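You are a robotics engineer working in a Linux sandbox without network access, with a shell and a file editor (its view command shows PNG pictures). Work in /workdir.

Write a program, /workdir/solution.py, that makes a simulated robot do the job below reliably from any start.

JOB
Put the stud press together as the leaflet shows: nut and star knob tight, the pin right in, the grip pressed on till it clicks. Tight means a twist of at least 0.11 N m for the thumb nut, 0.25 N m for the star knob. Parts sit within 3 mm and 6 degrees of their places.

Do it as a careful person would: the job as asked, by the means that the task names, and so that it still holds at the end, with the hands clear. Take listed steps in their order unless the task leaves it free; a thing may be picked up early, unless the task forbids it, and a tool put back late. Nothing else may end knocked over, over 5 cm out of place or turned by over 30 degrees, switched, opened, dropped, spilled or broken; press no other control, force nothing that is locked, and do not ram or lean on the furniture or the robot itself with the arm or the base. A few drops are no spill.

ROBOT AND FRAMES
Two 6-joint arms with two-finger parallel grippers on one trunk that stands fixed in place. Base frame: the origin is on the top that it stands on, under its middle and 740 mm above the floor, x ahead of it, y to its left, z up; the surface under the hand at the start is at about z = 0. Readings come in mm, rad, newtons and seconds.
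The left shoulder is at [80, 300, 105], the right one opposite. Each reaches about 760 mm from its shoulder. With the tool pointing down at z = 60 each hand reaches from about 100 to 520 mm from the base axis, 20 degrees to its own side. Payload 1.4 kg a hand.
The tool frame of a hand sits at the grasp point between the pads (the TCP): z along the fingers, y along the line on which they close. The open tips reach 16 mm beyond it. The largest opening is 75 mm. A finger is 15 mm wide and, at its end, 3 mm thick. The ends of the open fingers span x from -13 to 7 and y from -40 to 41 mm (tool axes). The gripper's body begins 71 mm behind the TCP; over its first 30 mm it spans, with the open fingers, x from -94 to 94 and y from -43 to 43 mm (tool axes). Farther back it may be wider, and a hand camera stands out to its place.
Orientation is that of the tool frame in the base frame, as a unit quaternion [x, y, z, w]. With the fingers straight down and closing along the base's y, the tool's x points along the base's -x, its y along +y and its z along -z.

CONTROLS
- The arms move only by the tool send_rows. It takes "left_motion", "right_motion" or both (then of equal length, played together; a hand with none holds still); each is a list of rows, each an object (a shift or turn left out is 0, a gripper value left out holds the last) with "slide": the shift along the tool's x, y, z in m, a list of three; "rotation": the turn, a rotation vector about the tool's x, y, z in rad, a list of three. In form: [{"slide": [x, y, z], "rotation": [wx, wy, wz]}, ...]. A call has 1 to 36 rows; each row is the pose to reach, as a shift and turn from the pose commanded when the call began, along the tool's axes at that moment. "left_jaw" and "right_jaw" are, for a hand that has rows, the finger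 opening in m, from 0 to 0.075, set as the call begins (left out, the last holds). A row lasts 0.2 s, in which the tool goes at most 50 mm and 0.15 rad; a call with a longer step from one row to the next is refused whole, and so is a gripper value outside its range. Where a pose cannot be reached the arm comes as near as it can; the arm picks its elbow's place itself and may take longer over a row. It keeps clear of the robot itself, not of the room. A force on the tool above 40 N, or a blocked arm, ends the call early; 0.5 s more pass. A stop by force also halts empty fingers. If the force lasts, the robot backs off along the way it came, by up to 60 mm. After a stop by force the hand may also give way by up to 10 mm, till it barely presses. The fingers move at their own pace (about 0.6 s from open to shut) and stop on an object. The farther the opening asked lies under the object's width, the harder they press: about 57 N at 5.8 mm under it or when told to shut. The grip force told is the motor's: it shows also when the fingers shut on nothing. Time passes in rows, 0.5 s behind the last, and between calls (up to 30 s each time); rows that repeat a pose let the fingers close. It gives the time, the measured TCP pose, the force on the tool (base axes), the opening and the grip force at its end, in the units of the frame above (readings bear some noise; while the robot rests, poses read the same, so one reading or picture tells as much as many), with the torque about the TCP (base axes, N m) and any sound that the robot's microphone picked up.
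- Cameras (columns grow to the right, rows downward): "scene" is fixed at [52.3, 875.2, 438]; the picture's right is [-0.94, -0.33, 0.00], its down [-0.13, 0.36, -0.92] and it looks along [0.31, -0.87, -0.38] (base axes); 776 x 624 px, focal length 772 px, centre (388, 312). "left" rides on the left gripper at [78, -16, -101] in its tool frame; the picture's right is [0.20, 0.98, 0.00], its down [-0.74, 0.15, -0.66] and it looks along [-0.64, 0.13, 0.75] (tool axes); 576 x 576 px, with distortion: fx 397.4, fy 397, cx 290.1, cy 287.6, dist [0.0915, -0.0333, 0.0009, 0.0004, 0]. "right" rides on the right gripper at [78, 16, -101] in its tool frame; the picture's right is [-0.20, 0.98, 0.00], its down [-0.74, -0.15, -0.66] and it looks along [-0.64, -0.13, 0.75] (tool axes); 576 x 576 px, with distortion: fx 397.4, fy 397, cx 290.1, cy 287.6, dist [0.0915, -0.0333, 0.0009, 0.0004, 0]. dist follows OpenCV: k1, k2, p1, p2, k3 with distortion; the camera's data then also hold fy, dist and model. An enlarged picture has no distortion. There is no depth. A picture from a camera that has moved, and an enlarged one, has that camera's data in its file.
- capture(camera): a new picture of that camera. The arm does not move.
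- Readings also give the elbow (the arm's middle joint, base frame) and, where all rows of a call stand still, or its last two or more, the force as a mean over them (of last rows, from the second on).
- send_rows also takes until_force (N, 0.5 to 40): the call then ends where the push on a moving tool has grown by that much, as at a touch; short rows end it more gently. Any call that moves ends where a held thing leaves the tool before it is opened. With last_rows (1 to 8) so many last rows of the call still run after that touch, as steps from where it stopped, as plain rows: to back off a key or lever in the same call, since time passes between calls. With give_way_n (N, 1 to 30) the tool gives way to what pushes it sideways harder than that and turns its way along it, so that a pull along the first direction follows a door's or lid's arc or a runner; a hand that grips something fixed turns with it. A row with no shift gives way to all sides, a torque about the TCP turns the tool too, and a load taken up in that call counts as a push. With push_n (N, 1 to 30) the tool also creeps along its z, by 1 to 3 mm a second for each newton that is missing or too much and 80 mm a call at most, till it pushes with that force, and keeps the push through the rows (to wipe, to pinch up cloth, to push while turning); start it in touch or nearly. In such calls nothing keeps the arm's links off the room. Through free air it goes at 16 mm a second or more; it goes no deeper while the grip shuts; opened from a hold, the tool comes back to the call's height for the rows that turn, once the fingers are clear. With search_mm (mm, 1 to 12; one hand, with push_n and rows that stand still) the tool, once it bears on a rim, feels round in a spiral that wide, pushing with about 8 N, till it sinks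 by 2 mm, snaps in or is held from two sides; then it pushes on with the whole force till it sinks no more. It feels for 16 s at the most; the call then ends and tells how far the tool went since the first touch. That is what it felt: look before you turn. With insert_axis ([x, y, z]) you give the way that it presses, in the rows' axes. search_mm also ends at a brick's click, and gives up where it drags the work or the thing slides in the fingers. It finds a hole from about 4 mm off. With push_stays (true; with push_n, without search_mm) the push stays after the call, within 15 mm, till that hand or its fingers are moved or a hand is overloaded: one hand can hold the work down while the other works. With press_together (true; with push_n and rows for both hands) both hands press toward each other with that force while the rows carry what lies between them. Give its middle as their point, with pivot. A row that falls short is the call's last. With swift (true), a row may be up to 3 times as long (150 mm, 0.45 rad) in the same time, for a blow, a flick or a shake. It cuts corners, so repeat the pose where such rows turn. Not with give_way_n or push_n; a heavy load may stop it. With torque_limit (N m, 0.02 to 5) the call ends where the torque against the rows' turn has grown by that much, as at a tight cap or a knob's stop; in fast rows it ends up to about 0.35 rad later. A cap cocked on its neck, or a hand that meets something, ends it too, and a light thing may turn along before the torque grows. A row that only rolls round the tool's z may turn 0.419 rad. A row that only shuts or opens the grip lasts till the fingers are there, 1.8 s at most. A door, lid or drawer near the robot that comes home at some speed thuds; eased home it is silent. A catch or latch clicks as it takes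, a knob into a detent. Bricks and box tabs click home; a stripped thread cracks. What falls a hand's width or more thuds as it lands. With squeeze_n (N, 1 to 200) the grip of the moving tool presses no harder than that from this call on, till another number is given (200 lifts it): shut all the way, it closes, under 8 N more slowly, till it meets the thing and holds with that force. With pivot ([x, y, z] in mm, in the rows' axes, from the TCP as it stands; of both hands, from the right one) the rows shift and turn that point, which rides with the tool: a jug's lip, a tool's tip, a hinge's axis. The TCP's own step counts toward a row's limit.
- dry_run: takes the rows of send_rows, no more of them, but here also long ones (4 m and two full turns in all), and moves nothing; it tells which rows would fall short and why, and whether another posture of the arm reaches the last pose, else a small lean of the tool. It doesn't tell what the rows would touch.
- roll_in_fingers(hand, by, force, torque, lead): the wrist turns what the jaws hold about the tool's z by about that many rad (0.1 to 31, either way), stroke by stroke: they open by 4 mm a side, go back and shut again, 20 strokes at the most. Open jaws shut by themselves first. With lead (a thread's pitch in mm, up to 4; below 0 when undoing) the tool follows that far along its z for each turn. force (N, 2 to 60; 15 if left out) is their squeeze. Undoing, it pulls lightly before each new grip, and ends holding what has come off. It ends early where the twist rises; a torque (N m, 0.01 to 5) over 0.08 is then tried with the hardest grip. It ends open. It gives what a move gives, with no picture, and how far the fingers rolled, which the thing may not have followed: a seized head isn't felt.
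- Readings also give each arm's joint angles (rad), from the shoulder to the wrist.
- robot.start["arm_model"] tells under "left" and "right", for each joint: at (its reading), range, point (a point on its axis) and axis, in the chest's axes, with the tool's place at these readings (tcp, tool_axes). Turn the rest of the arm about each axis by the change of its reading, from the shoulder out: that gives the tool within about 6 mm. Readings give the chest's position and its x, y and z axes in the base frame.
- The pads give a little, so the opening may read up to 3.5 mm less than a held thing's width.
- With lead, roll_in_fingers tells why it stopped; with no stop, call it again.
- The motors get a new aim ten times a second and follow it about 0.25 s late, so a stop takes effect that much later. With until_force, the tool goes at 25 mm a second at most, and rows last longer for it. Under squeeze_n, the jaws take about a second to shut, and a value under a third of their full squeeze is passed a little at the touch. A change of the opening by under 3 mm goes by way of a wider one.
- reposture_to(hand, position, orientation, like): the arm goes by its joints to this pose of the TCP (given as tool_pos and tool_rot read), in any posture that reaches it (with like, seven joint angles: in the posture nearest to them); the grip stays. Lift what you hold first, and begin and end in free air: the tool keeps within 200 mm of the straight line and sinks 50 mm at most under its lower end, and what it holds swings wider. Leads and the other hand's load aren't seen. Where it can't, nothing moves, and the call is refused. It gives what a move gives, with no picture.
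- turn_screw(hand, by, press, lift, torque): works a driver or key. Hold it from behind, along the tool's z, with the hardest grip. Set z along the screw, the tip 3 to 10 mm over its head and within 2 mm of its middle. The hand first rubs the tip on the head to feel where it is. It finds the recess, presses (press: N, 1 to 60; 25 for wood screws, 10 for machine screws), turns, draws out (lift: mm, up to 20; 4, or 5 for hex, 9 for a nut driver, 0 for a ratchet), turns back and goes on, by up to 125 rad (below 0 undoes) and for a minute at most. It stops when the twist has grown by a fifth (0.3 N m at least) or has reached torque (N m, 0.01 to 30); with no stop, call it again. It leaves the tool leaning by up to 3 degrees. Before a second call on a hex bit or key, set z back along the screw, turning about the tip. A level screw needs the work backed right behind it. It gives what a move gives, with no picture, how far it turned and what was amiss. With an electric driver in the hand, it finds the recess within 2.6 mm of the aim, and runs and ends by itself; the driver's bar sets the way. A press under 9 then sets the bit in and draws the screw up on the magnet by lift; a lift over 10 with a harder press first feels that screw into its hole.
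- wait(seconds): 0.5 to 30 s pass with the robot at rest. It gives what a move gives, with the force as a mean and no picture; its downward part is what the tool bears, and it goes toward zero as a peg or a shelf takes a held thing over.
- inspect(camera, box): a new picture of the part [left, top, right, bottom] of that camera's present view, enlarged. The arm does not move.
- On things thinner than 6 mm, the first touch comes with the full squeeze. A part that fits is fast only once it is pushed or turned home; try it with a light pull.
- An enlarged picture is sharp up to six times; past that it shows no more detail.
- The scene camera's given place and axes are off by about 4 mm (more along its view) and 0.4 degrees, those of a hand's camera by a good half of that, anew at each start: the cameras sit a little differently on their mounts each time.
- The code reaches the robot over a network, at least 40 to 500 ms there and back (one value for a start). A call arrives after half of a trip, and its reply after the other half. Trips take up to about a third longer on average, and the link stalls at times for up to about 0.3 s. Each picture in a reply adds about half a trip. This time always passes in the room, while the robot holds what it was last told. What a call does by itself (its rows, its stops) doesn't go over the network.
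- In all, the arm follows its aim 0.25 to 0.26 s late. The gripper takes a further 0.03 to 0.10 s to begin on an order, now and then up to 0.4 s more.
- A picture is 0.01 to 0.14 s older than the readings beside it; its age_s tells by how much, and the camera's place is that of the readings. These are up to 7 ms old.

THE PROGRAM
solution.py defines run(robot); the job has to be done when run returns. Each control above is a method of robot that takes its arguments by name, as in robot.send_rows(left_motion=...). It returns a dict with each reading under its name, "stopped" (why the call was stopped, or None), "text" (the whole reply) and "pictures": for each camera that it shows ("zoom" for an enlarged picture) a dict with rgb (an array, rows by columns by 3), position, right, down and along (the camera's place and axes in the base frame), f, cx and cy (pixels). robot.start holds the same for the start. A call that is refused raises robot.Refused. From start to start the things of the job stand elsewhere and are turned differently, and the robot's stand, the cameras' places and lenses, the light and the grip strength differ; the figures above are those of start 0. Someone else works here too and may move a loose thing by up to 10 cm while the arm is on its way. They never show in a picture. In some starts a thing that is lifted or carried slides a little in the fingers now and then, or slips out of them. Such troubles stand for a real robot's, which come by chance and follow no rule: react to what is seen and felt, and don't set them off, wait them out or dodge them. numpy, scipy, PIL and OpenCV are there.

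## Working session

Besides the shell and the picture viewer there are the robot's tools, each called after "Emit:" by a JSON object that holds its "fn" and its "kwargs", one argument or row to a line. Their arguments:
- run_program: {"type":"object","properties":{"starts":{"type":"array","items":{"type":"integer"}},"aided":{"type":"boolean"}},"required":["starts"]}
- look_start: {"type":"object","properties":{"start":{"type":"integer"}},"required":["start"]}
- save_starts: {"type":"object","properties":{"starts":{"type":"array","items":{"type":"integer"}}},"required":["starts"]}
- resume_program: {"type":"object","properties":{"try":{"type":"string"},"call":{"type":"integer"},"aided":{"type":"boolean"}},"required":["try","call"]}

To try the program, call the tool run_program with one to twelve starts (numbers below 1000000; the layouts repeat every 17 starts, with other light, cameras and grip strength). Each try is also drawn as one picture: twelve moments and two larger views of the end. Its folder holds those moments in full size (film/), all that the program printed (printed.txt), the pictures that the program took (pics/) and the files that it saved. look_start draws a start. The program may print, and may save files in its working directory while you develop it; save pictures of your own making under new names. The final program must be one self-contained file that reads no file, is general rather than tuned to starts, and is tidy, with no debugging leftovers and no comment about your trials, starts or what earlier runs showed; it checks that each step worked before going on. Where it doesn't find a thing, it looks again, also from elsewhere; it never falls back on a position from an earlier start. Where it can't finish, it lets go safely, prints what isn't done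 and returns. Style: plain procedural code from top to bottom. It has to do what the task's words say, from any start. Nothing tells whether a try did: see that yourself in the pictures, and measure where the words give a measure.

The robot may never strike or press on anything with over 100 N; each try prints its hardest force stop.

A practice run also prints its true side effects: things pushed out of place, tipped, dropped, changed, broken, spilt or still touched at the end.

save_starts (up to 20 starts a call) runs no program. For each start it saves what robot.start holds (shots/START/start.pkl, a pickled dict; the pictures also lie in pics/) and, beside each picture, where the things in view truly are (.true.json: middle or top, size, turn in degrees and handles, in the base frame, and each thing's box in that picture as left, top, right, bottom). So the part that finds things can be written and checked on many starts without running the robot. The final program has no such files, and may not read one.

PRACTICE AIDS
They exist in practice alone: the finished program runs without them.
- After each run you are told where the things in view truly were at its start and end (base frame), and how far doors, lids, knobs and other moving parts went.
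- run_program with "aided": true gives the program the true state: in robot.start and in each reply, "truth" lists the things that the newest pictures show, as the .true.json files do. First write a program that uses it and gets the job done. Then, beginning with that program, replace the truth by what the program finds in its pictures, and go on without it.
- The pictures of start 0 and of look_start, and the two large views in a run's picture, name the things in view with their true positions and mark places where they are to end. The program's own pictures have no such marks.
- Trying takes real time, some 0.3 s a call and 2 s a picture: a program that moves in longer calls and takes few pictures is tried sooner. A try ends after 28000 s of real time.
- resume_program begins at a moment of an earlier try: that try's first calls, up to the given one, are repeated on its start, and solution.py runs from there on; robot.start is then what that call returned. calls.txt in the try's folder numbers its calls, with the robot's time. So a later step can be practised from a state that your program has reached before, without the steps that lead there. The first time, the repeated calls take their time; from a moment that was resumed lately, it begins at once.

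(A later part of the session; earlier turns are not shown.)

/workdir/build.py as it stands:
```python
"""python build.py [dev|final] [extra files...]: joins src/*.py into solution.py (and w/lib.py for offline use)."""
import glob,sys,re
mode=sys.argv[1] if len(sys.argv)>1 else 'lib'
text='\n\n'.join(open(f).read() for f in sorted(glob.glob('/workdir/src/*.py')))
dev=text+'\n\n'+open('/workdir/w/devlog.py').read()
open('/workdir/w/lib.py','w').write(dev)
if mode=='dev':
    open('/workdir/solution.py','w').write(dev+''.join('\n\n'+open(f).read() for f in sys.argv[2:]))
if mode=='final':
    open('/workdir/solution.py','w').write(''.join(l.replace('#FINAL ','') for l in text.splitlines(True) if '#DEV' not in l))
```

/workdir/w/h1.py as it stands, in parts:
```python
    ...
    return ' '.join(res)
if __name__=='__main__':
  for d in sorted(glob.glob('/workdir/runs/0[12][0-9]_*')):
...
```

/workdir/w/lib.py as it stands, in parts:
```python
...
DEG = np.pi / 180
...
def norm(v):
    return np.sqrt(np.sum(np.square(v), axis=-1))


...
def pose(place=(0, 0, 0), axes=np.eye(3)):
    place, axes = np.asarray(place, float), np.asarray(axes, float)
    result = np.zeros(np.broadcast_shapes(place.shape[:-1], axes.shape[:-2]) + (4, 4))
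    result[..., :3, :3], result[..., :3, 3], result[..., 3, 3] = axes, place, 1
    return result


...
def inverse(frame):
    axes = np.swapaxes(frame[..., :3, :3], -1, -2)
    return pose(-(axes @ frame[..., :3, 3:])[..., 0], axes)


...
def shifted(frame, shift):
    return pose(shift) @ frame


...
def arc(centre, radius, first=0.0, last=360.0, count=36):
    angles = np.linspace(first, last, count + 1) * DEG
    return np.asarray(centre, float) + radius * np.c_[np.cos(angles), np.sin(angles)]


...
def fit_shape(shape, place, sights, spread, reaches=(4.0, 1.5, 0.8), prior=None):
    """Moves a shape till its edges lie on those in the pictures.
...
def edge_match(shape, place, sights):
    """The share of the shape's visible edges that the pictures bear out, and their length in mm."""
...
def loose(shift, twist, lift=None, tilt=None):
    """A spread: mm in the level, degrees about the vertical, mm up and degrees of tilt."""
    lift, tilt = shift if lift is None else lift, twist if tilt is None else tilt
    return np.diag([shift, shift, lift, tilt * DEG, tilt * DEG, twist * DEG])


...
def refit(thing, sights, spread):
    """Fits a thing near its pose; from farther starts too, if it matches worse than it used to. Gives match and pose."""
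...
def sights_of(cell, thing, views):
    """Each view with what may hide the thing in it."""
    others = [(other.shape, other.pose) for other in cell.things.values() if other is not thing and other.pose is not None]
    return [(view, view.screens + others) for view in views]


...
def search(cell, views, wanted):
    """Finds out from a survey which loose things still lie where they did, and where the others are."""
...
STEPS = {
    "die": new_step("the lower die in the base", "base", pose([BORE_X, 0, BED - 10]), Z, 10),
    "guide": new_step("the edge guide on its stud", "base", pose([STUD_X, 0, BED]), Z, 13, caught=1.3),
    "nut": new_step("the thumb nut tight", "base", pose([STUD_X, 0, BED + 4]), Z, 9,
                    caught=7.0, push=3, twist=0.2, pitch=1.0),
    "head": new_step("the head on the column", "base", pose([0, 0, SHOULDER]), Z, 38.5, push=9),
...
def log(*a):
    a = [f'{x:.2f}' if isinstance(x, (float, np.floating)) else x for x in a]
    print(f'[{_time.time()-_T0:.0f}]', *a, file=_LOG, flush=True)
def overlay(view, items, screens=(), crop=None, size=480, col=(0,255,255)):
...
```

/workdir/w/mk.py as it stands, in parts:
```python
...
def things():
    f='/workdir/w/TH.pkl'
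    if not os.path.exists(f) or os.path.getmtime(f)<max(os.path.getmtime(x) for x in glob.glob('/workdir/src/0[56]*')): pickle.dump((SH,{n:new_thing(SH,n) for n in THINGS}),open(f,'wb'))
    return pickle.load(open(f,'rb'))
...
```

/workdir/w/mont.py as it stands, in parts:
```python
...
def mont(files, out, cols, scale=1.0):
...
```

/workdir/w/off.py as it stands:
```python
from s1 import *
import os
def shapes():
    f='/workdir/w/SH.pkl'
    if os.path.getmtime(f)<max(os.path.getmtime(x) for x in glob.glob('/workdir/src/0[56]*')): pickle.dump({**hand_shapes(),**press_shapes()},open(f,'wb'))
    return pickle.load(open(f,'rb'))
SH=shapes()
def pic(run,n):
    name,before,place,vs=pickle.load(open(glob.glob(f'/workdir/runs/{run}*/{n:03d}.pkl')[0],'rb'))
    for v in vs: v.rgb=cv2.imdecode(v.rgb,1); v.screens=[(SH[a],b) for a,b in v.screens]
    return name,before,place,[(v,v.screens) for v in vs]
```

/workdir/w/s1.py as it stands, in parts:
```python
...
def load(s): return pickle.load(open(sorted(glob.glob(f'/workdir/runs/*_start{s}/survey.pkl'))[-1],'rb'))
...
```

View /workdir/w/m.png

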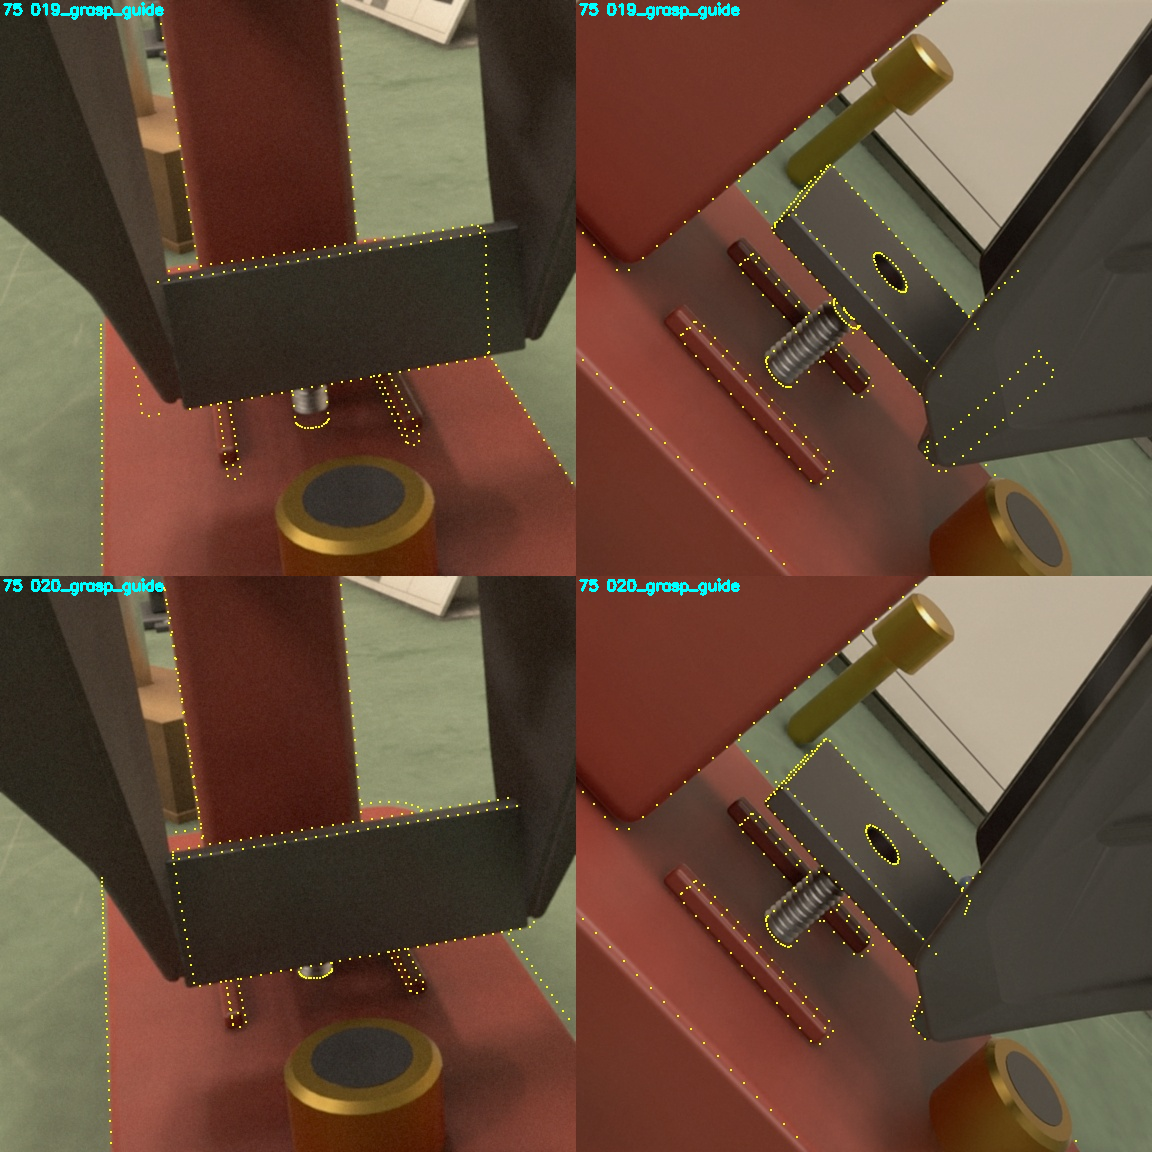

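```bash
cd /workdir/w && python3 ../build.py lib && cat > an2.py <<'EOF'
from off import *
import lib,re,copy
lib.log=lambda *a:None
def anchor2(cell, view, host, depth, roll=0.01):
    axes, sights = view.pose[:3, :3], sights_of(cell, host, [view])
    spread = block_diag(axes * [1.5, 1.5, depth], DEG * axes*[0.01,0.01,roll])
    starts = [host.pose, *shifted(host.pose, arc((0, 0), 3.5, 0, 315, 8) @ axes.T[:2])]
    found = max((fit_shape(host.shape, start, sights, spread, (3.0, 1.5, 0.7), host.pose) for start in starts),
                key=lambda place: edge_match(host.shape, place, sights)[0] - 0.004 * norm((place - host.pose)[:3, 3]))
    match, length = edge_match(host.shape, found, sights)
    v=copy.copy(view); v.pose = host.pose @ inverse(found) @ view.pose
    return v,match,(found-host.pose)[:3,3]@axes
def cases(run):
    cell=None; seen={}
    for l in open(f'/workdir/runs/{run}/log.txt'):
        m=re.search(r'SNAP (\w+) (\w+) call (\d+)',l)
        if m: snap=m.groups(); k=0
        if ' line ' in l and snap[0]=='hover':
            k+=1
            if k==2: yield snap,last
        m=re.search(r'pic (\d+)',l)
        if m: last=int(m.group(1))
if __name__=='__main__':
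  for run in sys.argv[1:]:
    for snap,n in cases(run):
        name,before,place,sights=pic(run,n)
        if name in('grip',) or len(sights)<2: continue
        _,cell=pickle.load(open(f'/workdir/runs/{run}/snap_{snap[2]}.pkl','rb'))
        thing=cell.things[name]; host=cell.things[STEPS[name].host]; out=[]
        for depth in (0.1,1.0):
            thing.pose=place
            for v,s in sights: v.screens=[x for x in s if any(x[0] is SH[h] for h in('finger','thumb','palm','camera'))]
            r=[anchor2(cell,v,host,depth) for v,s in sights]
            ss=sights_of(cell,thing,[x[0] for x in r])
            m,p=refit(thing,ss,loose(2,0.7))
            out.append(f'{r[0][1]:.2f} {r[1][1]:.2f} d {r[0][2][2]:5.1f} {r[1][2][2]:5.1f} part {m:.2f}')
            if depth==0.1: p0=p
        print(run[-2:],f'{name:6s}',n,' | '.join(out),(p-p0)[:3,3].round(1),flush=True)
EOF
(timeout 560 python3 an2.py 025_start75 025_start69 025_start70 025_start71 022_start64 > a1.txt 2>&1 &) ; timeout 560 python3 an2.py 025_start72 025_start73 025_start74 025_start76 022_start68 > a2.txt 2>&1; sleep 15; cat a1.txt a2.txt
```

```text
75 die    7 0.74 0.65 d  -0.1  -0.1 part 0.88 | 0.74 0.65 d  -0.4  -0.3 part 0.88 [ 0.  0. -0.]
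75 guide  14 0.67 0.73 d   0.2   0.0 part 0.70 | 0.79 0.74 d   3.2   0.9 part 0.92 [ 5.2 -0.7 -1.8]
75 guide  33 0.62 0.73 d   0.1  -0.0 part 0.73 | 0.74 0.73 d   3.1   0.1 part 0.89 [ 5.1 -1.3 -1.9]
75 guide  57 0.66 0.58 d   0.1   0.0 part 0.82 | 0.76 0.59 d   2.9  -1.9 part 0.79 [ 0.9 -0.5 -0.2]
75 nut    65 0.60 0.77 d   0.0  -0.0 part 0.85 | 0.71 0.78 d   4.0   3.5 part 0.79 [-0.9 -0.2  0.3]
75 head   81 0.00 0.79 d   0.0  -0.0 part 0.80 | 0.00 0.79 d   0.0  -0.8 part 0.81 [-0.4 -0.1 -0.1]
75 knob   88 0.73 0.84 d  -0.0  -0.0 part 0.52 | 0.73 0.79 d  -0.1  -0.2 part 0.52 [ 0. -0. -0.]
75 spring 102 0.75 0.80 d  -0.0  -0.1 part 0.73 | 0.75 0.80 d  -0.1  -0.7 part 0.73 [ 0. -0. -0.]
75 ram    111 0.76 0.81 d  -0.1  -0.1 part 0.77 | 0.78 0.83 d  -1.6  -1.1 part 0.78 [-0.2  0.2  0.2]
75 lever  128 0.87 0.85 d  -0.0  -0.1 part 0.86 | 0.87 0.86 d  -0.5  -1.2 part 0.86 [ 0.4 -0.1 -0.2]
75 pin    142 0.79 0.84 d   0.3   0.0 part 0.70 | 0.81 0.87 d   1.0   2.5 part 0.75 [-0.3 -0.  -0.3]
69 die    7 0.72 0.72 d  -0.2  -0.0 part 0.86 | 0.79 0.72 d  -2.3  -0.6 part 0.86 [ 0.1 -0.4  0. ]
69 guide  15 0.73 0.60 d   0.0   0.1 part 0.88 | 0.74 0.71 d   0.8   4.5 part 0.87 [ 0.   0.  -0.1]
69 nut    22 0.77 0.73 d  -0.2   0.1 part 0.76 | 0.78 0.74 d  -0.5   1.8 part 0.81 [ 0.1 -0.1  0.1]
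69 head   36 0.00 0.68 d   0.0  -0.1 part 0.65 | 0.00 0.78 d   0.0  -3.9 part 0.63 [ 0.  -0.9 -1. ]
69 knob   44 0.81 0.71 d   0.0   0.0 part 0.55 | 0.79 0.71 d   0.5   0.3 part 0.63 [-0.  -0.2  3.1]
69 spring 61 0.78 0.76 d  -0.1  -0.3 part 0.73 | 0.78 0.81 d  -0.5  -1.7 part 0.72 [ 0.1  0.3 -0.2]
69 ram    70 0.85 0.81 d  -0.0  -0.2 part 0.85 | 0.87 0.87 d  -0.7  -2.1 part 0.86 [ 0.   0.2 -0.3]
69 lever  84 0.88 0.77 d  -0.1  -0.0 part 0.81 | 0.89 0.77 d  -1.5  -0.7 part 0.82 [ 0.1  0.  -0.1]
69 pin    95 0.78 0.88 d   0.2   0.0 part 0.84 | 0.78 0.88 d   0.7   0.2 part 0.85 [-0.  -0.1  0. ]
70 die    7 0.82 0.65 d  -0.1  -0.1 part 0.90 | 0.82 0.65 d  -0.4  -0.5 part 0.90 [-0.   0.  -0.1]
70 guide  21 0.71 0.59 d   0.4  -0.2 part 0.85 | 0.75 0.64 d   1.7  -1.5 part 0.84 [ 0.4 -0.1 -0.2]
70 nut    29 0.69 0.60 d  -0.2  -0.0 part 0.84 | 0.68 0.66 d  -0.4   4.1 part 0.78 [ 0.5 -0.2 -0. ]
70 head   48 0.00 0.80 d   0.0  -0.1 part 0.81 | 0.00 0.82 d   0.0  -1.5 part 0.81 [-0.1 -0.2 -0.5]
70 knob   56 0.66 0.68 d  -0.0  -0.0 part 0.58 | 0.68 0.75 d  -0.3  -0.6 part 0.56 [-1.1 -0.1  1.4]
70 spring 69 0.78 0.86 d  -0.2  -0.0 part 0.76 | 0.80 0.86 d  -0.9  -0.2 part 0.77 [ 0.   0.1 -0. ]
70 ram    78 0.78 0.78 d  -0.0   0.0 part 0.73 | 0.78 0.78 d  -0.2   0.2 part 0.73 [-0.  -0.  -0.1]
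70 lever  92 0.87 0.81 d  -0.0   0.0 part 0.81 | 0.88 0.81 d  -1.1   0.8 part 0.81 [0.  0.1 0.1]
70 pin    105 0.86 0.86 d   0.1   0.0 part 0.80 | 0.86 0.86 d   0.7   0.3 part 0.81 [-0.1 -0.   0. ]
71 die    7 0.68 0.66 d  -0.1  -0.1 part 0.83 | 0.72 0.66 d  -1.5  -0.6 part 0.83 [-0.3 -0.4  0.1]
71 guide  15 0.64 0.56 d   0.3  -0.0 part 0.71 | 0.65 0.60 d   1.0   4.3 part 0.65 [ 0.9  0.4 -0.6]
71 nut    23 0.56 0.54 d   0.1   0.1 part 0.73 | 0.59 0.57 d  -2.2  -2.8 part 0.69 [-0.1  0.  -3.3]
71 head   39 0.96 0.56 d  -0.0   0.1 part 0.81 | 0.96 0.64 d  -0.3   3.0 part 0.68 [ 0.1 -0.1  1.2]
71 knob   47 0.74 0.65 d  -0.0   0.0 part 0.54 | 0.74 0.72 d  -0.3   2.1 part 0.52 [-0.3 -0.1  0. ]
71 spring 62 0.74 0.79 d  -0.1  -0.0 part 0.80 | 0.76 0.79 d  -0.7  -0.1 part 0.79 [ 0. -0. -0.]
71 ram    71 0.80 0.72 d  -0.0   0.1 part 0.85 | 0.81 0.72 d  -0.5   0.8 part 0.86 [-0.1 -0.   0.1]
71 lever  92 0.87 0.76 d   0.0  -0.0 part 0.79 | 0.87 0.76 d   0.0  -0.1 part 0.79 [ 0. -0. -0.]
71 pin    123 0.76 0.78 d   0.0   0.0 part 0.88 | 0.78 0.82 d   0.5   2.1 part 0.90 [-0.2 -0.1 -0.2]
64 die    7 0.72 0.71 d  -0.2   0.0 part 0.84 | 0.74 0.71 d  -1.0   0.1 part 0.86 [-0.  -0.2  0.1]
64 guide  15 0.72 0.58 d  -0.0   0.1 part 0.70 | 0.72 0.65 d  -0.2   3.3 part 0.60 [-0.5 -3.5  0.4]
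64 guide  36 0.71 0.61 d  -0.1   0.2 part 0.76 | 0.71 0.66 d  -0.4   2.5 part 0.72 [-0.2 -0.1  0.1]
64 nut    44 0.66 0.65 d  -0.1  -0.0 part 0.83 | 0.73 0.68 d  -2.7   3.0 part 0.74 [ 0.2 -0.1 -1.7]
64 head   61 0.00 0.77 d   0.0  -0.0 part 0.66 | 0.00 0.78 d   0.0   1.5 part 0.65 [-0.1  0.2  0.7]
64 knob   69 0.83 0.68 d  -0.0  -0.0 part 0.67 | 0.83 0.68 d  -0.3  -0.1 part 0.67 [-0.   0.1 -0.1]
64 spring 83 0.82 0.80 d  -0.1  -0.1 part 0.78 | 0.83 0.84 d  -0.5  -1.3 part 0.78 [ 0.   0.1 -0.1]
64 ram    91 0.83 0.76 d   0.0  -0.0 part 0.82 | 0.84 0.80 d   0.6  -1.9 part 0.82 [0.2 0.1 0.2]
64 lever  108 0.86 0.77 d  -0.1  -0.1 part 0.80 | 0.87 0.78 d  -1.5  -0.8 part 0.81 [-0.1  0.1  0.1]
64 pin    117 0.79 0.82 d   0.2   0.0 part 0.82 | 0.79 0.83 d   0.4   0.3 part 0.83 [-0.1  0.3 -0. ]
72 die    7 0.77 0.60 d   0.3   0.0 part 0.87 | 0.79 0.64 d   1.1  -2.8 part 0.84 [-0.2  0.1  0.4]
72 guide  18 0.66 0.59 d   0.0  -0.0 part 0.79 | 0.68 0.59 d   4.1  -0.2 part 0.79 [ 0.3 -0.5  0.1]
72 nut    25 0.73 0.65 d  -0.0  -0.0 part 0.76 | 0.73 0.66 d   0.2   2.7 part 0.79 [ 0.5 -0.3  0.1]
72 head   43 0.00 0.69 d   0.0   0.0 part 0.82 | 0.00 0.69 d   0.0   0.0 part 0.82 [-0.  0.  0.]
72 knob   50 0.78 0.75 d  -0.0  -0.0 part 0.60 | 0.79 0.75 d  -0.1  -0.0 part 0.59 [ 0.  0. -0.]
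72 spring 65 0.78 0.84 d  -0.0  -0.1 part 0.75 | 0.78 0.85 d  -0.0  -0.4 part 0.75 [ 0.   0.1 -0. ]
72 ram    73 0.80 0.77 d   0.0  -0.0 part 0.81 | 0.80 0.78 d   0.2  -0.9 part 0.81 [0.1 0.1 0.1]
72 lever  87 0.87 0.79 d  -0.0  -0.0 part 0.79 | 0.88 0.80 d  -1.2  -1.4 part 0.81 [ 0.1  0.  -0.1]
72 pin    101 0.79 0.89 d   0.2  -0.0 part 0.85 | 0.80 0.89 d   0.6  -0.3 part 0.87 [-0.1 -0.2  0. ]
73 die    7 0.85 0.78 d  -0.1  -0.0 part 0.87 | 0.85 0.79 d  -0.3  -0.6 part 0.87 [ 0.1 -0.1 -0.1]
73 guide  14 0.71 0.58 d   0.0  -0.0 part 0.76 | 0.71 0.59 d   0.2  -0.8 part 0.74 [ 0. -0.  0.]
73 nut    23 0.60 0.77 d   0.2  -0.0 part 0.88 | 0.71 0.78 d   3.0   2.5 part 0.85 [ 0.1 -0.2  0.5]
73 head   36 0.00 0.79 d   0.0  -0.0 part 0.63 | 0.00 0.80 d   0.0  -1.1 part 0.64 [-0.3 -0.5 -1.5]
73 knob   46 0.80 0.74 d  -0.0  -0.0 part 0.70 | 0.80 0.74 d  -0.2  -0.1 part 0.69 [-0.  0. -0.]
73 spring 60 0.76 0.70 d  -0.2  -0.1 part 0.80 | 0.78 0.86 d  -0.9  -2.9 part 0.81 [ 0.5  0.3 -0.1]
73 ram    80 0.79 0.77 d  -0.0  -0.1 part 0.79 | 0.79 0.82 d  -0.1  -1.9 part 0.79 [ 0.1  0.1 -0. ]
73 lever  94 0.87 0.81 d  -0.0  -0.1 part 0.82 | 0.86 0.88 d  -1.3  -3.1 part 0.85 [ 0.4  0.1 -0.3]
73 pin    106 0.81 0.87 d  -0.1   0.0 part 0.88 | 0.81 0.88 d  -0.4   0.6 part 0.88 [-0.1  0.1 -0. ]
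74 die    7 0.76 0.67 d  -0.1  -0.0 part 0.86 | 0.77 0.67 d  -0.7  -0.1 part 0.86 [-0.   0.  -0.1]
74 guide  18 0.76 0.64 d   0.3   0.0 part 0.85 | 0.76 0.69 d   0.8  -2.4 part 0.83 [ 0.2  0.1 -0.1]
74 nut    25 0.72 0.68 d  -0.2  -0.0 part 0.78 | 0.73 0.68 d  -0.6  -0.1 part 0.78 [-0. -0. -0.]
74 head   38 0.00 0.73 d   0.0   0.0 part 0.78 | 0.00 0.74 d   0.0   1.4 part 0.76 [-0.   0.3  0.4]
74 knob   45 0.68 0.79 d  -0.0   0.0 part 0.52 | 0.69 0.79 d  -0.1   0.6 part 0.53 [ 0.1 -0.  -0.1]
74 spring 60 0.80 0.80 d  -0.1  -0.2 part 0.79 | 0.80 0.81 d  -0.1  -0.5 part 0.79 [ 0.  0. -0.]
74 spring 70 0.85 0.79 d   0.1  -0.2 part 0.77 | 0.85 0.81 d   0.3  -1.3 part 0.74 [-0.   0.1 -0.1]
74 ram    78 0.79 0.76 d  -0.0  -0.1 part 0.78 | 0.80 0.78 d  -0.2  -0.9 part 0.78 [ 0.   0.1 -0.1]
74 lever  97 0.90 0.77 d  -0.0   0.0 part 0.78 | 0.91 0.77 d  -1.0   0.5 part 0.78 [-0.2  0.2  0.1]
74 pin    106 0.75 0.86 d   0.2  -0.0 part 0.78 | 0.75 0.89 d   0.4   2.1 part 0.83 [-0.2 -0.5  0.1]
76 die    7 0.66 0.59 d  -0.1   0.1 part 0.71 | 0.71 0.59 d  -2.2   0.5 part 0.87 [ 0.  -0.2 -0.1]
76 guide  15 0.67 0.56 d   0.1   0.1 part 0.66 | 0.69 0.64 d  -2.0   4.5 part 0.82 [ 0.1 -0.   0. ]
76 nut    24 0.77 0.69 d  -0.3   0.1 part 0.80 | 0.80 0.71 d  -0.9   1.5 part 0.80 [ 0.1 -0.1  0.1]
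76 head   39 0.00 0.75 d   0.0  -0.1 part 0.72 | 0.00 0.77 d   0.0  -1.1 part 0.71 [ 0.1 -0.1 -0.3]
76 knob   50 0.86 0.69 d  -0.0  -0.0 part 0.57 | 0.84 0.69 d   0.1  -0.2 part 0.62 [0.7 0.  1.9]
76 spring 63 0.77 0.80 d  -0.2  -0.0 part 0.79 | 0.77 0.80 d  -0.8  -0.0 part 0.80 [ 0.  -0.1 -0.1]
76 ram    71 0.86 0.77 d  -0.0   0.1 part 0.83 | 0.86 0.78 d  -0.2   0.7 part 0.83 [ 0.  -0.  -0.1]
76 lever  93 0.84 0.71 d  -0.1  -0.0 part 0.77 | 0.87 0.72 d  -2.0  -0.4 part 0.79 [ 0.3 -0.  -0.1]
76 pin    103 0.81 0.81 d  -0.0   0.0 part 0.86 | 0.81 0.81 d  -0.2   0.1 part 0.86 [-0.  0. -0.]
68 die    7 0.75 0.65 d   0.3   0.0 part 0.89 | 0.76 0.66 d   1.0   0.9 part 0.87 [0.  0.2 0.1]
68 guide  15 0.66 0.59 d   0.1   0.1 part 0.85 | 0.77 0.65 d   2.3   3.2 part 0.90 [-0.  -0.2  0.6]
68 nut    23 0.71 0.66 d  -0.1  -0.0 part 0.83 | 0.72 0.67 d  -0.4   1.1 part 0.81 [-0.1 -0.1  0.2]
68 nut    61 0.89 0.79 d  -0.0  -0.0 part 0.90 | 0.88 0.79 d   0.2  -0.5 part 0.89 [-0.   0.  -0.1]
68 head   75 0.97 0.78 d   0.0   0.1 part 0.83 | 0.97 0.79 d   0.1   0.9 part 0.82 [-0.   0.2  0.2]
68 knob   82 0.78 0.77 d   0.0   0.0 part 0.57 | 0.80 0.77 d   0.1   0.1 part 0.56 [ 0.  -0.1 -0. ]
68 spring 96 0.80 0.77 d  -0.0  -0.2 part 0.83 | 0.81 0.79 d  -0.2  -1.0 part 0.84 [ 0.1  0.  -0.1]
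68 ram    104 0.92 0.83 d  -0.0  -0.0 part 0.81 | 0.92 0.83 d  -0.2   0.0 part 0.81 [-0.  -0.  -0.1]
68 lever  118 0.85 0.79 d  -0.0  -0.0 part 0.83 | 0.87 0.79 d  -1.6  -0.2 part 0.85 [0.2 0.1 0. ]
68 pin    127 0.78 0.88 d   0.3  -0.0 part 0.87 | 0.79 0.88 d   1.4  -0.1 part 0.87 [ 0.1 -0.3  0.1]
```

```bash
cd /workdir/w && sed -n 1,110p ../src/06_parts.py && cat > an3.py <<'EOF'
from an2 import *
ims=[]
for run,n,k in [('025_start69',15,1),('025_start71',15,1),('022_start64',15,1),('025_start76',15,1)]:
    snap=[s for s,m in cases(run) if m==n][0]
    name,before,place,sights=pic(run,n)
    _,cell=pickle.load(open(f'/workdir/runs/{run}/snap_{snap[2]}.pkl','rb'))
    thing=cell.things[name]; host=cell.things['base']; thing.pose=place
    v=sights[k][0]
    ims.append(overlay(v,[(host.shape,host.pose),(thing.shape,place)],[x for x in v.screens if x[0] is not SH['base']],size=640))
mont(ims,'m.png',2)
EOF
python3 an3.py
```

```text
# ---------------------------------------------------------------- the hands, the press and its parts
# The press's frame: on the bench under the column, x toward the die, z up.

BED, SHOULDER, HEAD_HEIGHT, COLLAR = 24.0, 105.0, 40.0, 118.3
STUD_X, PIVOT_X, BORE_X, PIVOT_Z = 43.2, 52.2, 88.0, 83.2


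def hand_shapes():
    """A finger with its pad in the plane y = 0, the gripper's body, and the camera on its stalk in its own frame."""
    tip = box((-3, 6), (0, 2.5), [16])
    knuckle = box((-26, 6.5), (0, 5.5), [-8])
    root = np.r_[box((-62, 7.5), (0, 19), [-41]), box((-62, 7.5), (0, 27), (-58, -64))]
    finger = [np.r_[tip, knuckle], np.r_[knuckle, root], box((-94, -62), (0, 27), (-64, -46))]
    body = [box((-94, 8), (-43, 43), (-84, -60)), lathe([(29, -84), (29, -197)], (-44, 0)),
            box((-94, -70), (-15, 15), (-110, -84))]
    camera = [box((-11, 11), (-11, 11), (-24, -2)), np.r_[box((-4, 4), [0], (-17, -9)), box((-4, 4), [85], (52, 64))]]

    def slack(centres):
        return np.minimum(1.2 + 0.085 * (16 - centres[:, 2]), 8.0)

    return {"finger": new_shape(finger, slack=slack),
            "thumb": new_shape([piece * [1, -1, 1] for piece in finger], slack=slack),
            "palm": new_shape(body, spacing=4.0, slack=slack),
            "camera": new_shape(camera, spacing=4.0, slack=lambda centres: np.full(len(centres), 7.0))}


def star_lobes():
    lobe = np.r_[[(0, 0), (10.35, -7.52)], arc((15.4, 0), 4.5, -68, 68, 8), [(10.35, 7.52)]]
    return [apply(turn(Z, 72 * DEG * k), prism(lobe, 13.2, 24.5)) for k in range(5)]


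def coil():
    """The spring's wire: points along its middle line, and its radius."""
    heights = np.interp(np.linspace(0, 6, 217), [0, 1, 5, 6], [1.1, 3.3, 22.7, 24.9])
    points = np.c_[arc((0, 0), 8.2, 0, 6 * 360, 216), heights]
    return Record(edges=edge_points(points[:-1], points[1:], points, points, 2.0), radius=1.07)


def press_shapes():
    bed = np.r_[arc((-28, 28), 12, 87, 180, 8), arc((-28, -28), 12, 180, 273, 8),
                arc((94, -3.1), 30.2, -87, 0, 9), arc((94, 3.1), 30.2, 0, 87, 9)]
    beam = np.r_[arc((-15.6, 12), 6, 90, 180, 5), arc((-15.6, -12), 6, 180, 270, 5), arc((BORE_X, 0), 18, -90, 90, 16)]
    cheek = np.r_[[(PIVOT_X - 15.7, 39.2), (PIVOT_X + 15.7, 39.2)], arc((PIVOT_X, PIVOT_Z), 12.6, 0, 180, 16)]
    bar = np.r_[arc((0, 0), 10.8, 90, 270, 16), [(112.3, -6.8), (112.3, 7.0)]]
    square = 10.8 * np.array([(1, 1), (1, -1), (-1, -1), (-1, 1)])
    sleeve, bore = lathe([(10.7, 0), (10.7, 75), (8.5, 79), (5, 80)]), rim(arc((0, 0), 6.2), 0, -1)
    return {
        "base": new_shape(
            [prism(bed, 0, 23.3), box((-16.3, 16.3), (-15.7, 15.7), (23.3, 103.8)),
             box((-9.8, 9.8), (-9.8, 9.8), (103.8, 143.2)), lathe([(3.9, 143.2), (3.9, 153.8), (2.9, 154.8)]),
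             lathe([(2.9, 23.3), (2.9, 36.2), (2.1, 37)], (STUD_X, 0)),
             box((-60, -40), (-11.8, 11.8), (0, 6.2)), box((122, 143.8), (-11.8, 11.8), (0, 6.2)),
             box((28, 57), (13.7, 15.7), (23.3, 25.9)), box((28, 57), (-15.7, -13.7), (23.3, 25.9))],
            [rim(arc((BORE_X, 0), 5.5), 23.4, 1)], 2.5),
        "die": new_shape([lathe([(4.3, 0), (5, 0.8), (5, 10)]), lathe([(10, 10), (10, 20.9), (8.8, 22)])],
                         [rim(arc((0, 0), 6.5), 22, 1)]),
        "guide": new_shape([box((-17.8, 18.2), (-12.9, 12.9), (0, 3.8)), box((18.2, 21.9), (-25.9, 25.9), (0, 20))],
                           [rim(arc((0, 0), 3.7), 3.8, 1), rim(arc((0, 0), 3.7), 0, -1)]),
        "nut": new_shape([lathe([(5.9, 0), (5.9, 14)]), lathe([(10.2, 14), (10.2, 24)])],
                         [rim(arc((0, 0), 3), 24, 1), rim(arc((0, 0), 3), 0, -1)]),
        "head": new_shape(
            [prism(beam, 0.4, 39.2), prism(cheek, 4.8, 12.3, 1), prism(cheek, -12.3, -4.8, 1)],
            [rim(outline, level, facing) for level, facing in ((0.3, -1), (39.7, 1))
             for outline in (arc((BORE_X, 0), 6.6), square)]
            + [rim(arc((PIVOT_X, PIVOT_Z), 4.4), 12.3 * side, side, 1) for side in (1, -1)], 2.0),
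        "knob": new_shape([lathe([(12.9, 0), (12.9, 8)]), lathe([(9, 8), (9, 13.2)])] + star_lobes()),
        "spring": new_shape([lathe([(9.2, 0.4), (9.2, 25.6)])],
                            [rim(arc((0, 0), 7.3), 25.6, 1), rim(arc((0, 0), 7.3), 0.4, -1)], wire=coil()),
        "ram": new_shape([lathe([(5, 0), (5.95, 1), (5.95, 100)]), lathe([(11.4, 100), (11.4, 107), (10.5, 108)])]),
        "lever": new_shape(
            [prism(bar, -3.8, 3.8, 1), prism([(21.5, -9), (32, -15.6), (39.8, -15.6), (51.6, -8.7)], -3.8, 3.8, 1),
             lathe([(8.9, 112.3), (8.9, COLLAR)], axis=0), lathe([(5.95, COLLAR), (5.95, 158), (4.5, 160)], axis=0)],
            [rim(arc((0, 0), 4.4), 3.8 * side, side, 1) for side in (1, -1)], 2.0),
        "pin": new_shape([lathe([(2.1, 0), (3.95, 3.2), (3.95, 30)]), lathe([(7.5, 30), (7.5, 42), (6.5, 43)])]),
        "grip": new_shape([sleeve], [bore]),
        "grip with its bore stressed": new_shape([sleeve], 6 * [bore]),
        "block": new_shape([box((-68, 68), (-25, 25), (0, 35.8))], spacing=3.0),
        "rest": new_shape([box((-24, 24), (-8.5, 3), (0, 4))]
                          + [box((24 * side, 40 * side), ys, zs) for side in (1, -1)
                             for ys, zs in (((-45, 46), (0, 11.7)), ((15.5, 18.5), (11.7, 16.5)), ((44, 47), (11.7, 16.5)))],
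                          spacing=2.5),
    }


UNSEEN, BENCH, GREY, RED, WOOD, BRASS, BLUE = range(7)
ROUND = 24

# Each thing's colour, how many turns about its z leave it the same, and how high its holder may lift it.
THINGS = {"base": (RED, 1, 0), "head": (RED, 1, 0), "block": (WOOD, 2, 0), "rest": (WOOD, 1, 0),
          "lever": (GREY, 1, 9), "grip": (GREY, ROUND, 11.5), "ram": (GREY, ROUND, 4), "knob": (GREY, 5, 0),
          "guide": (GREY, 1, 0), "spring": (BLUE, ROUND, 0), "nut": (BRASS, ROUND, 0), "die": (BRASS, ROUND, 26),
          "pin": (BRASS, ROUND, 6)}

WEIGHTS = {"head": 4.7, "lever": 1.7, "ram": 1.0, "guide": 0.6, "spring": 0.05}

# Where a part may be pinched: the point between the pads, the line on which they close, its width there, a cost.
PINCHES = {
    "die": [((0, 0, 17), X, 20, 0), ((0, 0, 4.5), X, 10, 3)],
    "guide": [((20, 0, 13), X, 4, 0), ((20, 0, 12), Y, 52, 0.6)],
    "nut": [((0, 0, 20), X, 20.4, 0), ((0, 0, 5.5), X, 12, 3)],
    "head": [((50, 0, 72), Y, 24.6, 0), ((47, 0, 24), Y, 36, 0.5), ((20, 0, 20), Z, 40, 2)],
    "knob": [((1.4, 0, 19), X, 37, 0), ((0, 0, 4), X, 26, 3)],
    "spring": [((0, 0, 16), X, 18.4, 0)],
    "ram": [((0, 0, 104), X, 22.8, 0), ((0, 0, 60), X, 12, 0)],
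    "lever": [((x, 0, 0), Y, 8, abs(x - 68) / 35) for x in (25, 65, 85, 105)]
             + [((x, 0, 0), Z, 21.6 - x / 14.5, abs(x - 70) / 40) for x in (64, 76, 100)],
    "pin": [((0, 0, 37.5), X, 15, 0), ((0, 0, 40), X, 15, 0.6), ((0, 0, 14), X, 8, 1)],
    "grip": [((0, 0, z), X, 21.4, abs(z - 44) / 40) for z in (18, 40, 48, 62)],
}
```

View /workdir/w/m.png

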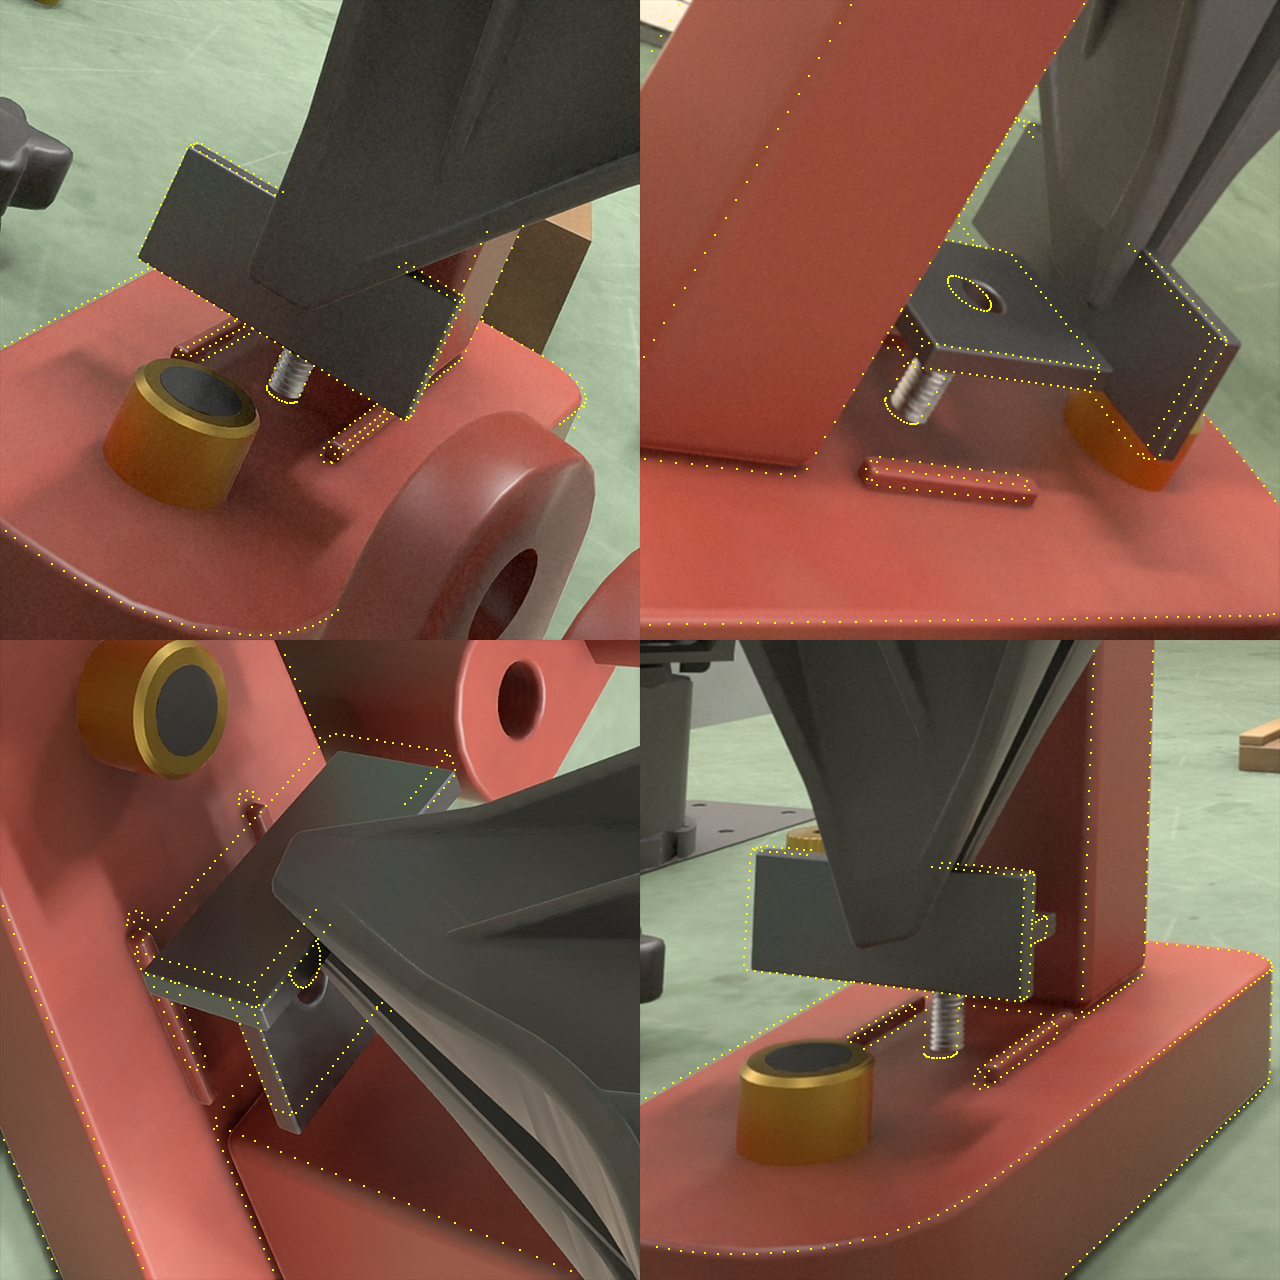

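```bash
cd /workdir/w && cat ../src/05_shapes.py && sed -n 110,160p ../src/06_parts.py && grep -n "def sights_of" -A8 ../src/*.py | cut -d- -f3-
```

```text
# ---------------------------------------------------------------- shapes, made of convex solids

def arc(centre, radius, first=0.0, last=360.0, count=36):
    angles = np.linspace(first, last, count + 1) * DEG
    return np.asarray(centre, float) + radius * np.c_[np.cos(angles), np.sin(angles)]


def prism(outline, low, high, axis=2):
    """Corners of an outline drawn out along an axis."""
    return np.concatenate([np.insert(np.asarray(outline, float), axis, level, axis=1) for level in (low, high)])


def box(xs, ys, zs):
    return np.array([(x, y, z) for x in xs for y in ys for z in zs], float)


def lathe(profile, centre=(0, 0), axis=2):
    """Corners of a turned solid, from (radius, level) pairs."""
    return np.concatenate([np.insert(arc(centre, radius)[:-1], axis, level, axis=1) for radius, level in profile])


def rim(outline, level, facing, axis=2):
    """A closed line on a face, such as a hole's rim, with the way that the face looks."""
    return np.insert(np.asarray(outline, float), axis, level, axis=1), facing * np.eye(3)[axis]


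def new_solid(corners):
    hull = ConvexHull(corners)
    middle = (corners.min(axis=0) + corners.max(axis=0)) / 2
    return Record(hull=hull, corners=corners[hull.vertices], planes=np.unique(hull.equations.round(4), axis=0),
                  middle=middle, radius=norm(corners - middle).max())


def distance_to(solids, points, reach=np.inf):
    """About how far points lie outside the solids (below zero: inside); beyond the reach it is not worked out."""
    flat = points.reshape(-1, 3)
    result = np.full(len(flat), reach)
    for solid in solids:
        near = np.flatnonzero(norm(flat - solid.middle) < solid.radius + reach)
        for rows in np.array_split(near, len(near) // 10000 + 1):
            result[rows] = np.minimum(result[rows], (flat[rows] @ solid.planes[:, :3].T + solid.planes[:, 3]).max(axis=1))
    return result.reshape(points.shape[:-1])


def skin(solids, spacing):
    """Points spread evenly over the solids' outer faces."""
    faces = np.concatenate([solid.hull.points[solid.hull.simplices] for solid in solids])
    areas = norm(np.cross(faces[:, 1] - faces[:, 0], faces[:, 2] - faces[:, 0])) / 2
    faces = np.repeat(faces, np.ceil(5 * areas / spacing ** 2).astype(int), axis=0)
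    points = np.sum(faces * RANDOM.dirichlet([0.7] * 3, len(faces))[..., None], axis=1)
    points = points[np.unique(np.floor(points / spacing) @ [1, 1e3, 1e6], return_index=True)[1]]
    return points[distance_to(solids, points, 1.0) > -0.1]


def covering_balls(solids, slack):
    """Rows of centre and radius of balls that cover the solids and stand out by no more than slack(centres)."""
    outside = skin(solids, 2.0)
    outside = outside[RANDOM.random(len(outside)) < 6 / slack(outside) ** 2]
    centres = outside[RANDOM.integers(len(outside), size=4000)]
    centres = centres + RANDOM.normal(size=centres.shape) * (slack(centres) * RANDOM.uniform(0.3, 3, len(centres)))[:, None]
    depth = -distance_to(solids, centres)
    balls = np.c_[centres, depth + slack(centres)][depth > 0]
    covers, chosen = cdist(balls[:, :3], outside) < balls[:, 3:], []
    while covers.any():
        chosen.append(covers.sum(axis=1).argmax())
        covers = covers[:, ~covers[chosen[-1]]]
    return balls[chosen]


def edge_points(a, b, one, two, spacing):
    """Rows of: a point on an edge, the edge's direction, its two faces' normals, the length that it stands for."""
    lengths = norm(b - a)
    counts = np.ceil(lengths / spacing).astype(int)
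    edge = np.repeat(np.arange(len(a)), counts)
    share = (np.arange(len(edge)) - np.repeat(np.cumsum(counts) - counts, counts) + 0.5) / counts[edge]
    return np.c_[a[edge] + (b - a)[edge] * share[:, None], unit(b - a)[edge], one[edge], two[edge],
                 lengths[edge] / counts[edge]]


def new_shape(pieces, rims=(), spacing=1.5, slack=lambda centres: np.full(len(centres), 3.0), wire=None):
    """A shape with the points on its edges that a picture may show, points in, on and round it, and covering balls."""
    solids = [new_solid(np.asarray(piece, float)) for piece in pieces]
    edges = []
    for solid in solids:
        hull, normals = solid.hull, solid.hull.equations[:, :3]
        face, corner = np.nonzero(hull.neighbors > np.arange(len(normals))[:, None])
        bent = np.sum(normals[face] * normals[hull.neighbors[face, corner]], axis=1) < 0.9999
        face, corner = face[bent], corner[bent]
        ends = [hull.points[hull.simplices[face, (corner + k) % 3]] for k in (1, 2)]
        rows = edge_points(*ends, normals[face], normals[hull.neighbors[face, corner]], spacing)
        out = unit(rows[:, 6:9] + rows[:, 9:12])
        around = [rows[:, :3] + 0.25 * (out * np.cos(a) + np.cross(rows[:, 3:6], out) * np.sin(a))
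                  for a in (np.arange(24) + 0.5) * 15 * DEG]
        filled, own = [(distance_to(group, np.array(around), 1.0) < 0.005).sum(axis=0) for group in (solids, [solid])]
        edges.append(rows[(filled == own) | ((abs(filled - 12) > 1) & (filled < 22))])
    for points, normal in rims:
        normals = np.tile(normal, (len(points), 1))
        edges.append(edge_points(points, np.roll(points, -1, axis=0), normals, normals, spacing))
    edges = np.concatenate(edges)
    bend = np.sum(edges[:, 6:9] * edges[:, 9:12], axis=1)
    corners = np.concatenate([solid.corners for solid in solids])
    low, high = corners.min(axis=0), corners.max(axis=0)
    cloud = RANDOM.uniform(low - 7, high + 7, (12000, 3))
    depth = distance_to(solids, cloud)
    return Record(solids=solids, edges=edges, sharp=(bend < 0.8) | (bend > 0.99995), corners=corners,
                  bounds=box(*zip(low, high)), middle=cloud[depth < 0].mean(axis=0), radius=norm(high - low) / 2,
                  core=cloud[depth < -0.5][:250], halo=cloud[(depth > 2) & (depth < 7)][:350],
                  skin=skin(solids, spacing + 0.5), balls=covering_balls(solids, slack), wire=wire)


def hidden(solids, eye, points):
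    """Which points lie behind one of the solids, seen from the eye."""
    result = np.zeros(len(points), bool)
    lengths = norm(eye - points)
    ways = (eye - points) / lengths[:, None]
    for solid in solids:
        near = np.flatnonzero(~result & (norm(np.cross(solid.middle - points, ways)) < solid.radius))
        height = points[near] @ solid.planes[:, :3].T + solid.planes[:, 3] + 0.12
        climb = ways[near] @ solid.planes[:, :3].T
        crossing = -height / np.where(abs(climb) < 1e-9, 1e-9, climb)
        enters = np.where(climb <= -1e-9, crossing, 0).max(axis=1, initial=0)
        leaves = np.where(climb > -1e-9, crossing, np.inf).min(axis=1, initial=np.inf)
        result[near] = enters < np.minimum(leaves, lengths[near])
    return result

# Where on the pad, in the tool's frame, a pinch may lie; near the tip it holds less steadily.
PAD_SPOTS = [((0, 0, 10.5), 0.7), ((-3, 0, 4.5), 0.2), ((-7, 0, -2), 0.0)]


def upright(down):
    """The turn that brings a direction to point straight down."""
    axis = np.cross(down, -Z)
    return pose(axes=rot(unit(axis if norm(axis) > 1e-6 else X) * angle_between(down, -Z)))


def resting_poses(shape, symmetry):
    """The ways in which a shape can lie on a level surface, its middle over the origin."""
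    planes, found = new_solid(shape.corners).planes, []
    for *down, offset in planes[np.argsort(planes[:, 2])]:
        down = np.array(down)
        height = -offset - down @ shape.middle
        steady = np.max(planes[:, :3] @ (shape.middle + height * down) + planes[:, 3]) < 0.002
        alike = apply(turn(Z, np.arange(symmetry) * 2 * np.pi / symmetry), down)
        if steady and all(angle_between(alike, -place[2, :3]).min() > 12 * DEG for place in found):
            found.append(pose(Z * height) @ upright(down) @ pose(-shape.middle))
    return found


def possible_grasps(shapes, name):
    """All the ways to hold a part: its poses in the tool's frame, with the width between the pads and a cost."""
    found = []
    for point, closing, width, cost in PINCHES.get(name, []):
        for spot, extra in PAD_SPOTS:
            for side in (1,) if THINGS[name][1] == ROUND else (1, -1):
                for angle in np.arange(0, 360, 15) * DEG:
                    grasp = pose(spot) @ turn(Y, angle) @ turn(X, np.pi / 2) @ upright(side * closing) @ pose(-np.array(point))
                    points = apply(grasp, shapes[name].skin[::3])
                    if (distance_to(shapes["palm"].solids, points, 6.0).min() > 5 and distance_to(
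                            shapes["finger"].solids, np.c_[points[:, 0], abs(points[:, 1]) - width / 2 - 1, points[:, 2]], 1.0).min() > 0):
                        found.append((grasp, width, cost + extra))
    return Record(**{key: np.array([row[k] for row in found]) for k, key in enumerate(("poses", "widths", "costs"))})


def new_thing(shapes, name):
    shape, (colour, symmetry, lift) = shapes[name], THINGS[name]
    rests = resting_poses(shape, symmetry)
    return Record(name=name, shape=shape, colour=colour, lift=lift, weight=WEIGHTS.get(name, 0.3),
                  turns=turn(Z, np.arange(symmetry) * 2 * np.pi / symmetry), grasps=possible_grasps(shapes, name),
                  rests=rests[:1] if name in ("base", "block", "rest") else rests, pairs=None,
                  pose=None, not_at=[], spin=np.eye(4), match=0.7, checked=False, handled=False, fitted=False, failures=0)
../src/09_finding.py:127:def sights_of(cell, thing, views):
    """Each view with what may hide the thing in it."""
    others = [(other.shape, other.pose) for other in cell.things.values() if other is not thing and other.pose is not None]
    return [(view, view.screens + others) for view in views]


def fit_resting(thing, place, sights, reaches):
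    """Fits a thing as lying level and, if that leaves doubt, as lying anyhow. Gives the match and the pose."""
    level = fit_shape(thing.shape, place, sights, loose(4, 8, 0.3, 0.03), reaches)
```

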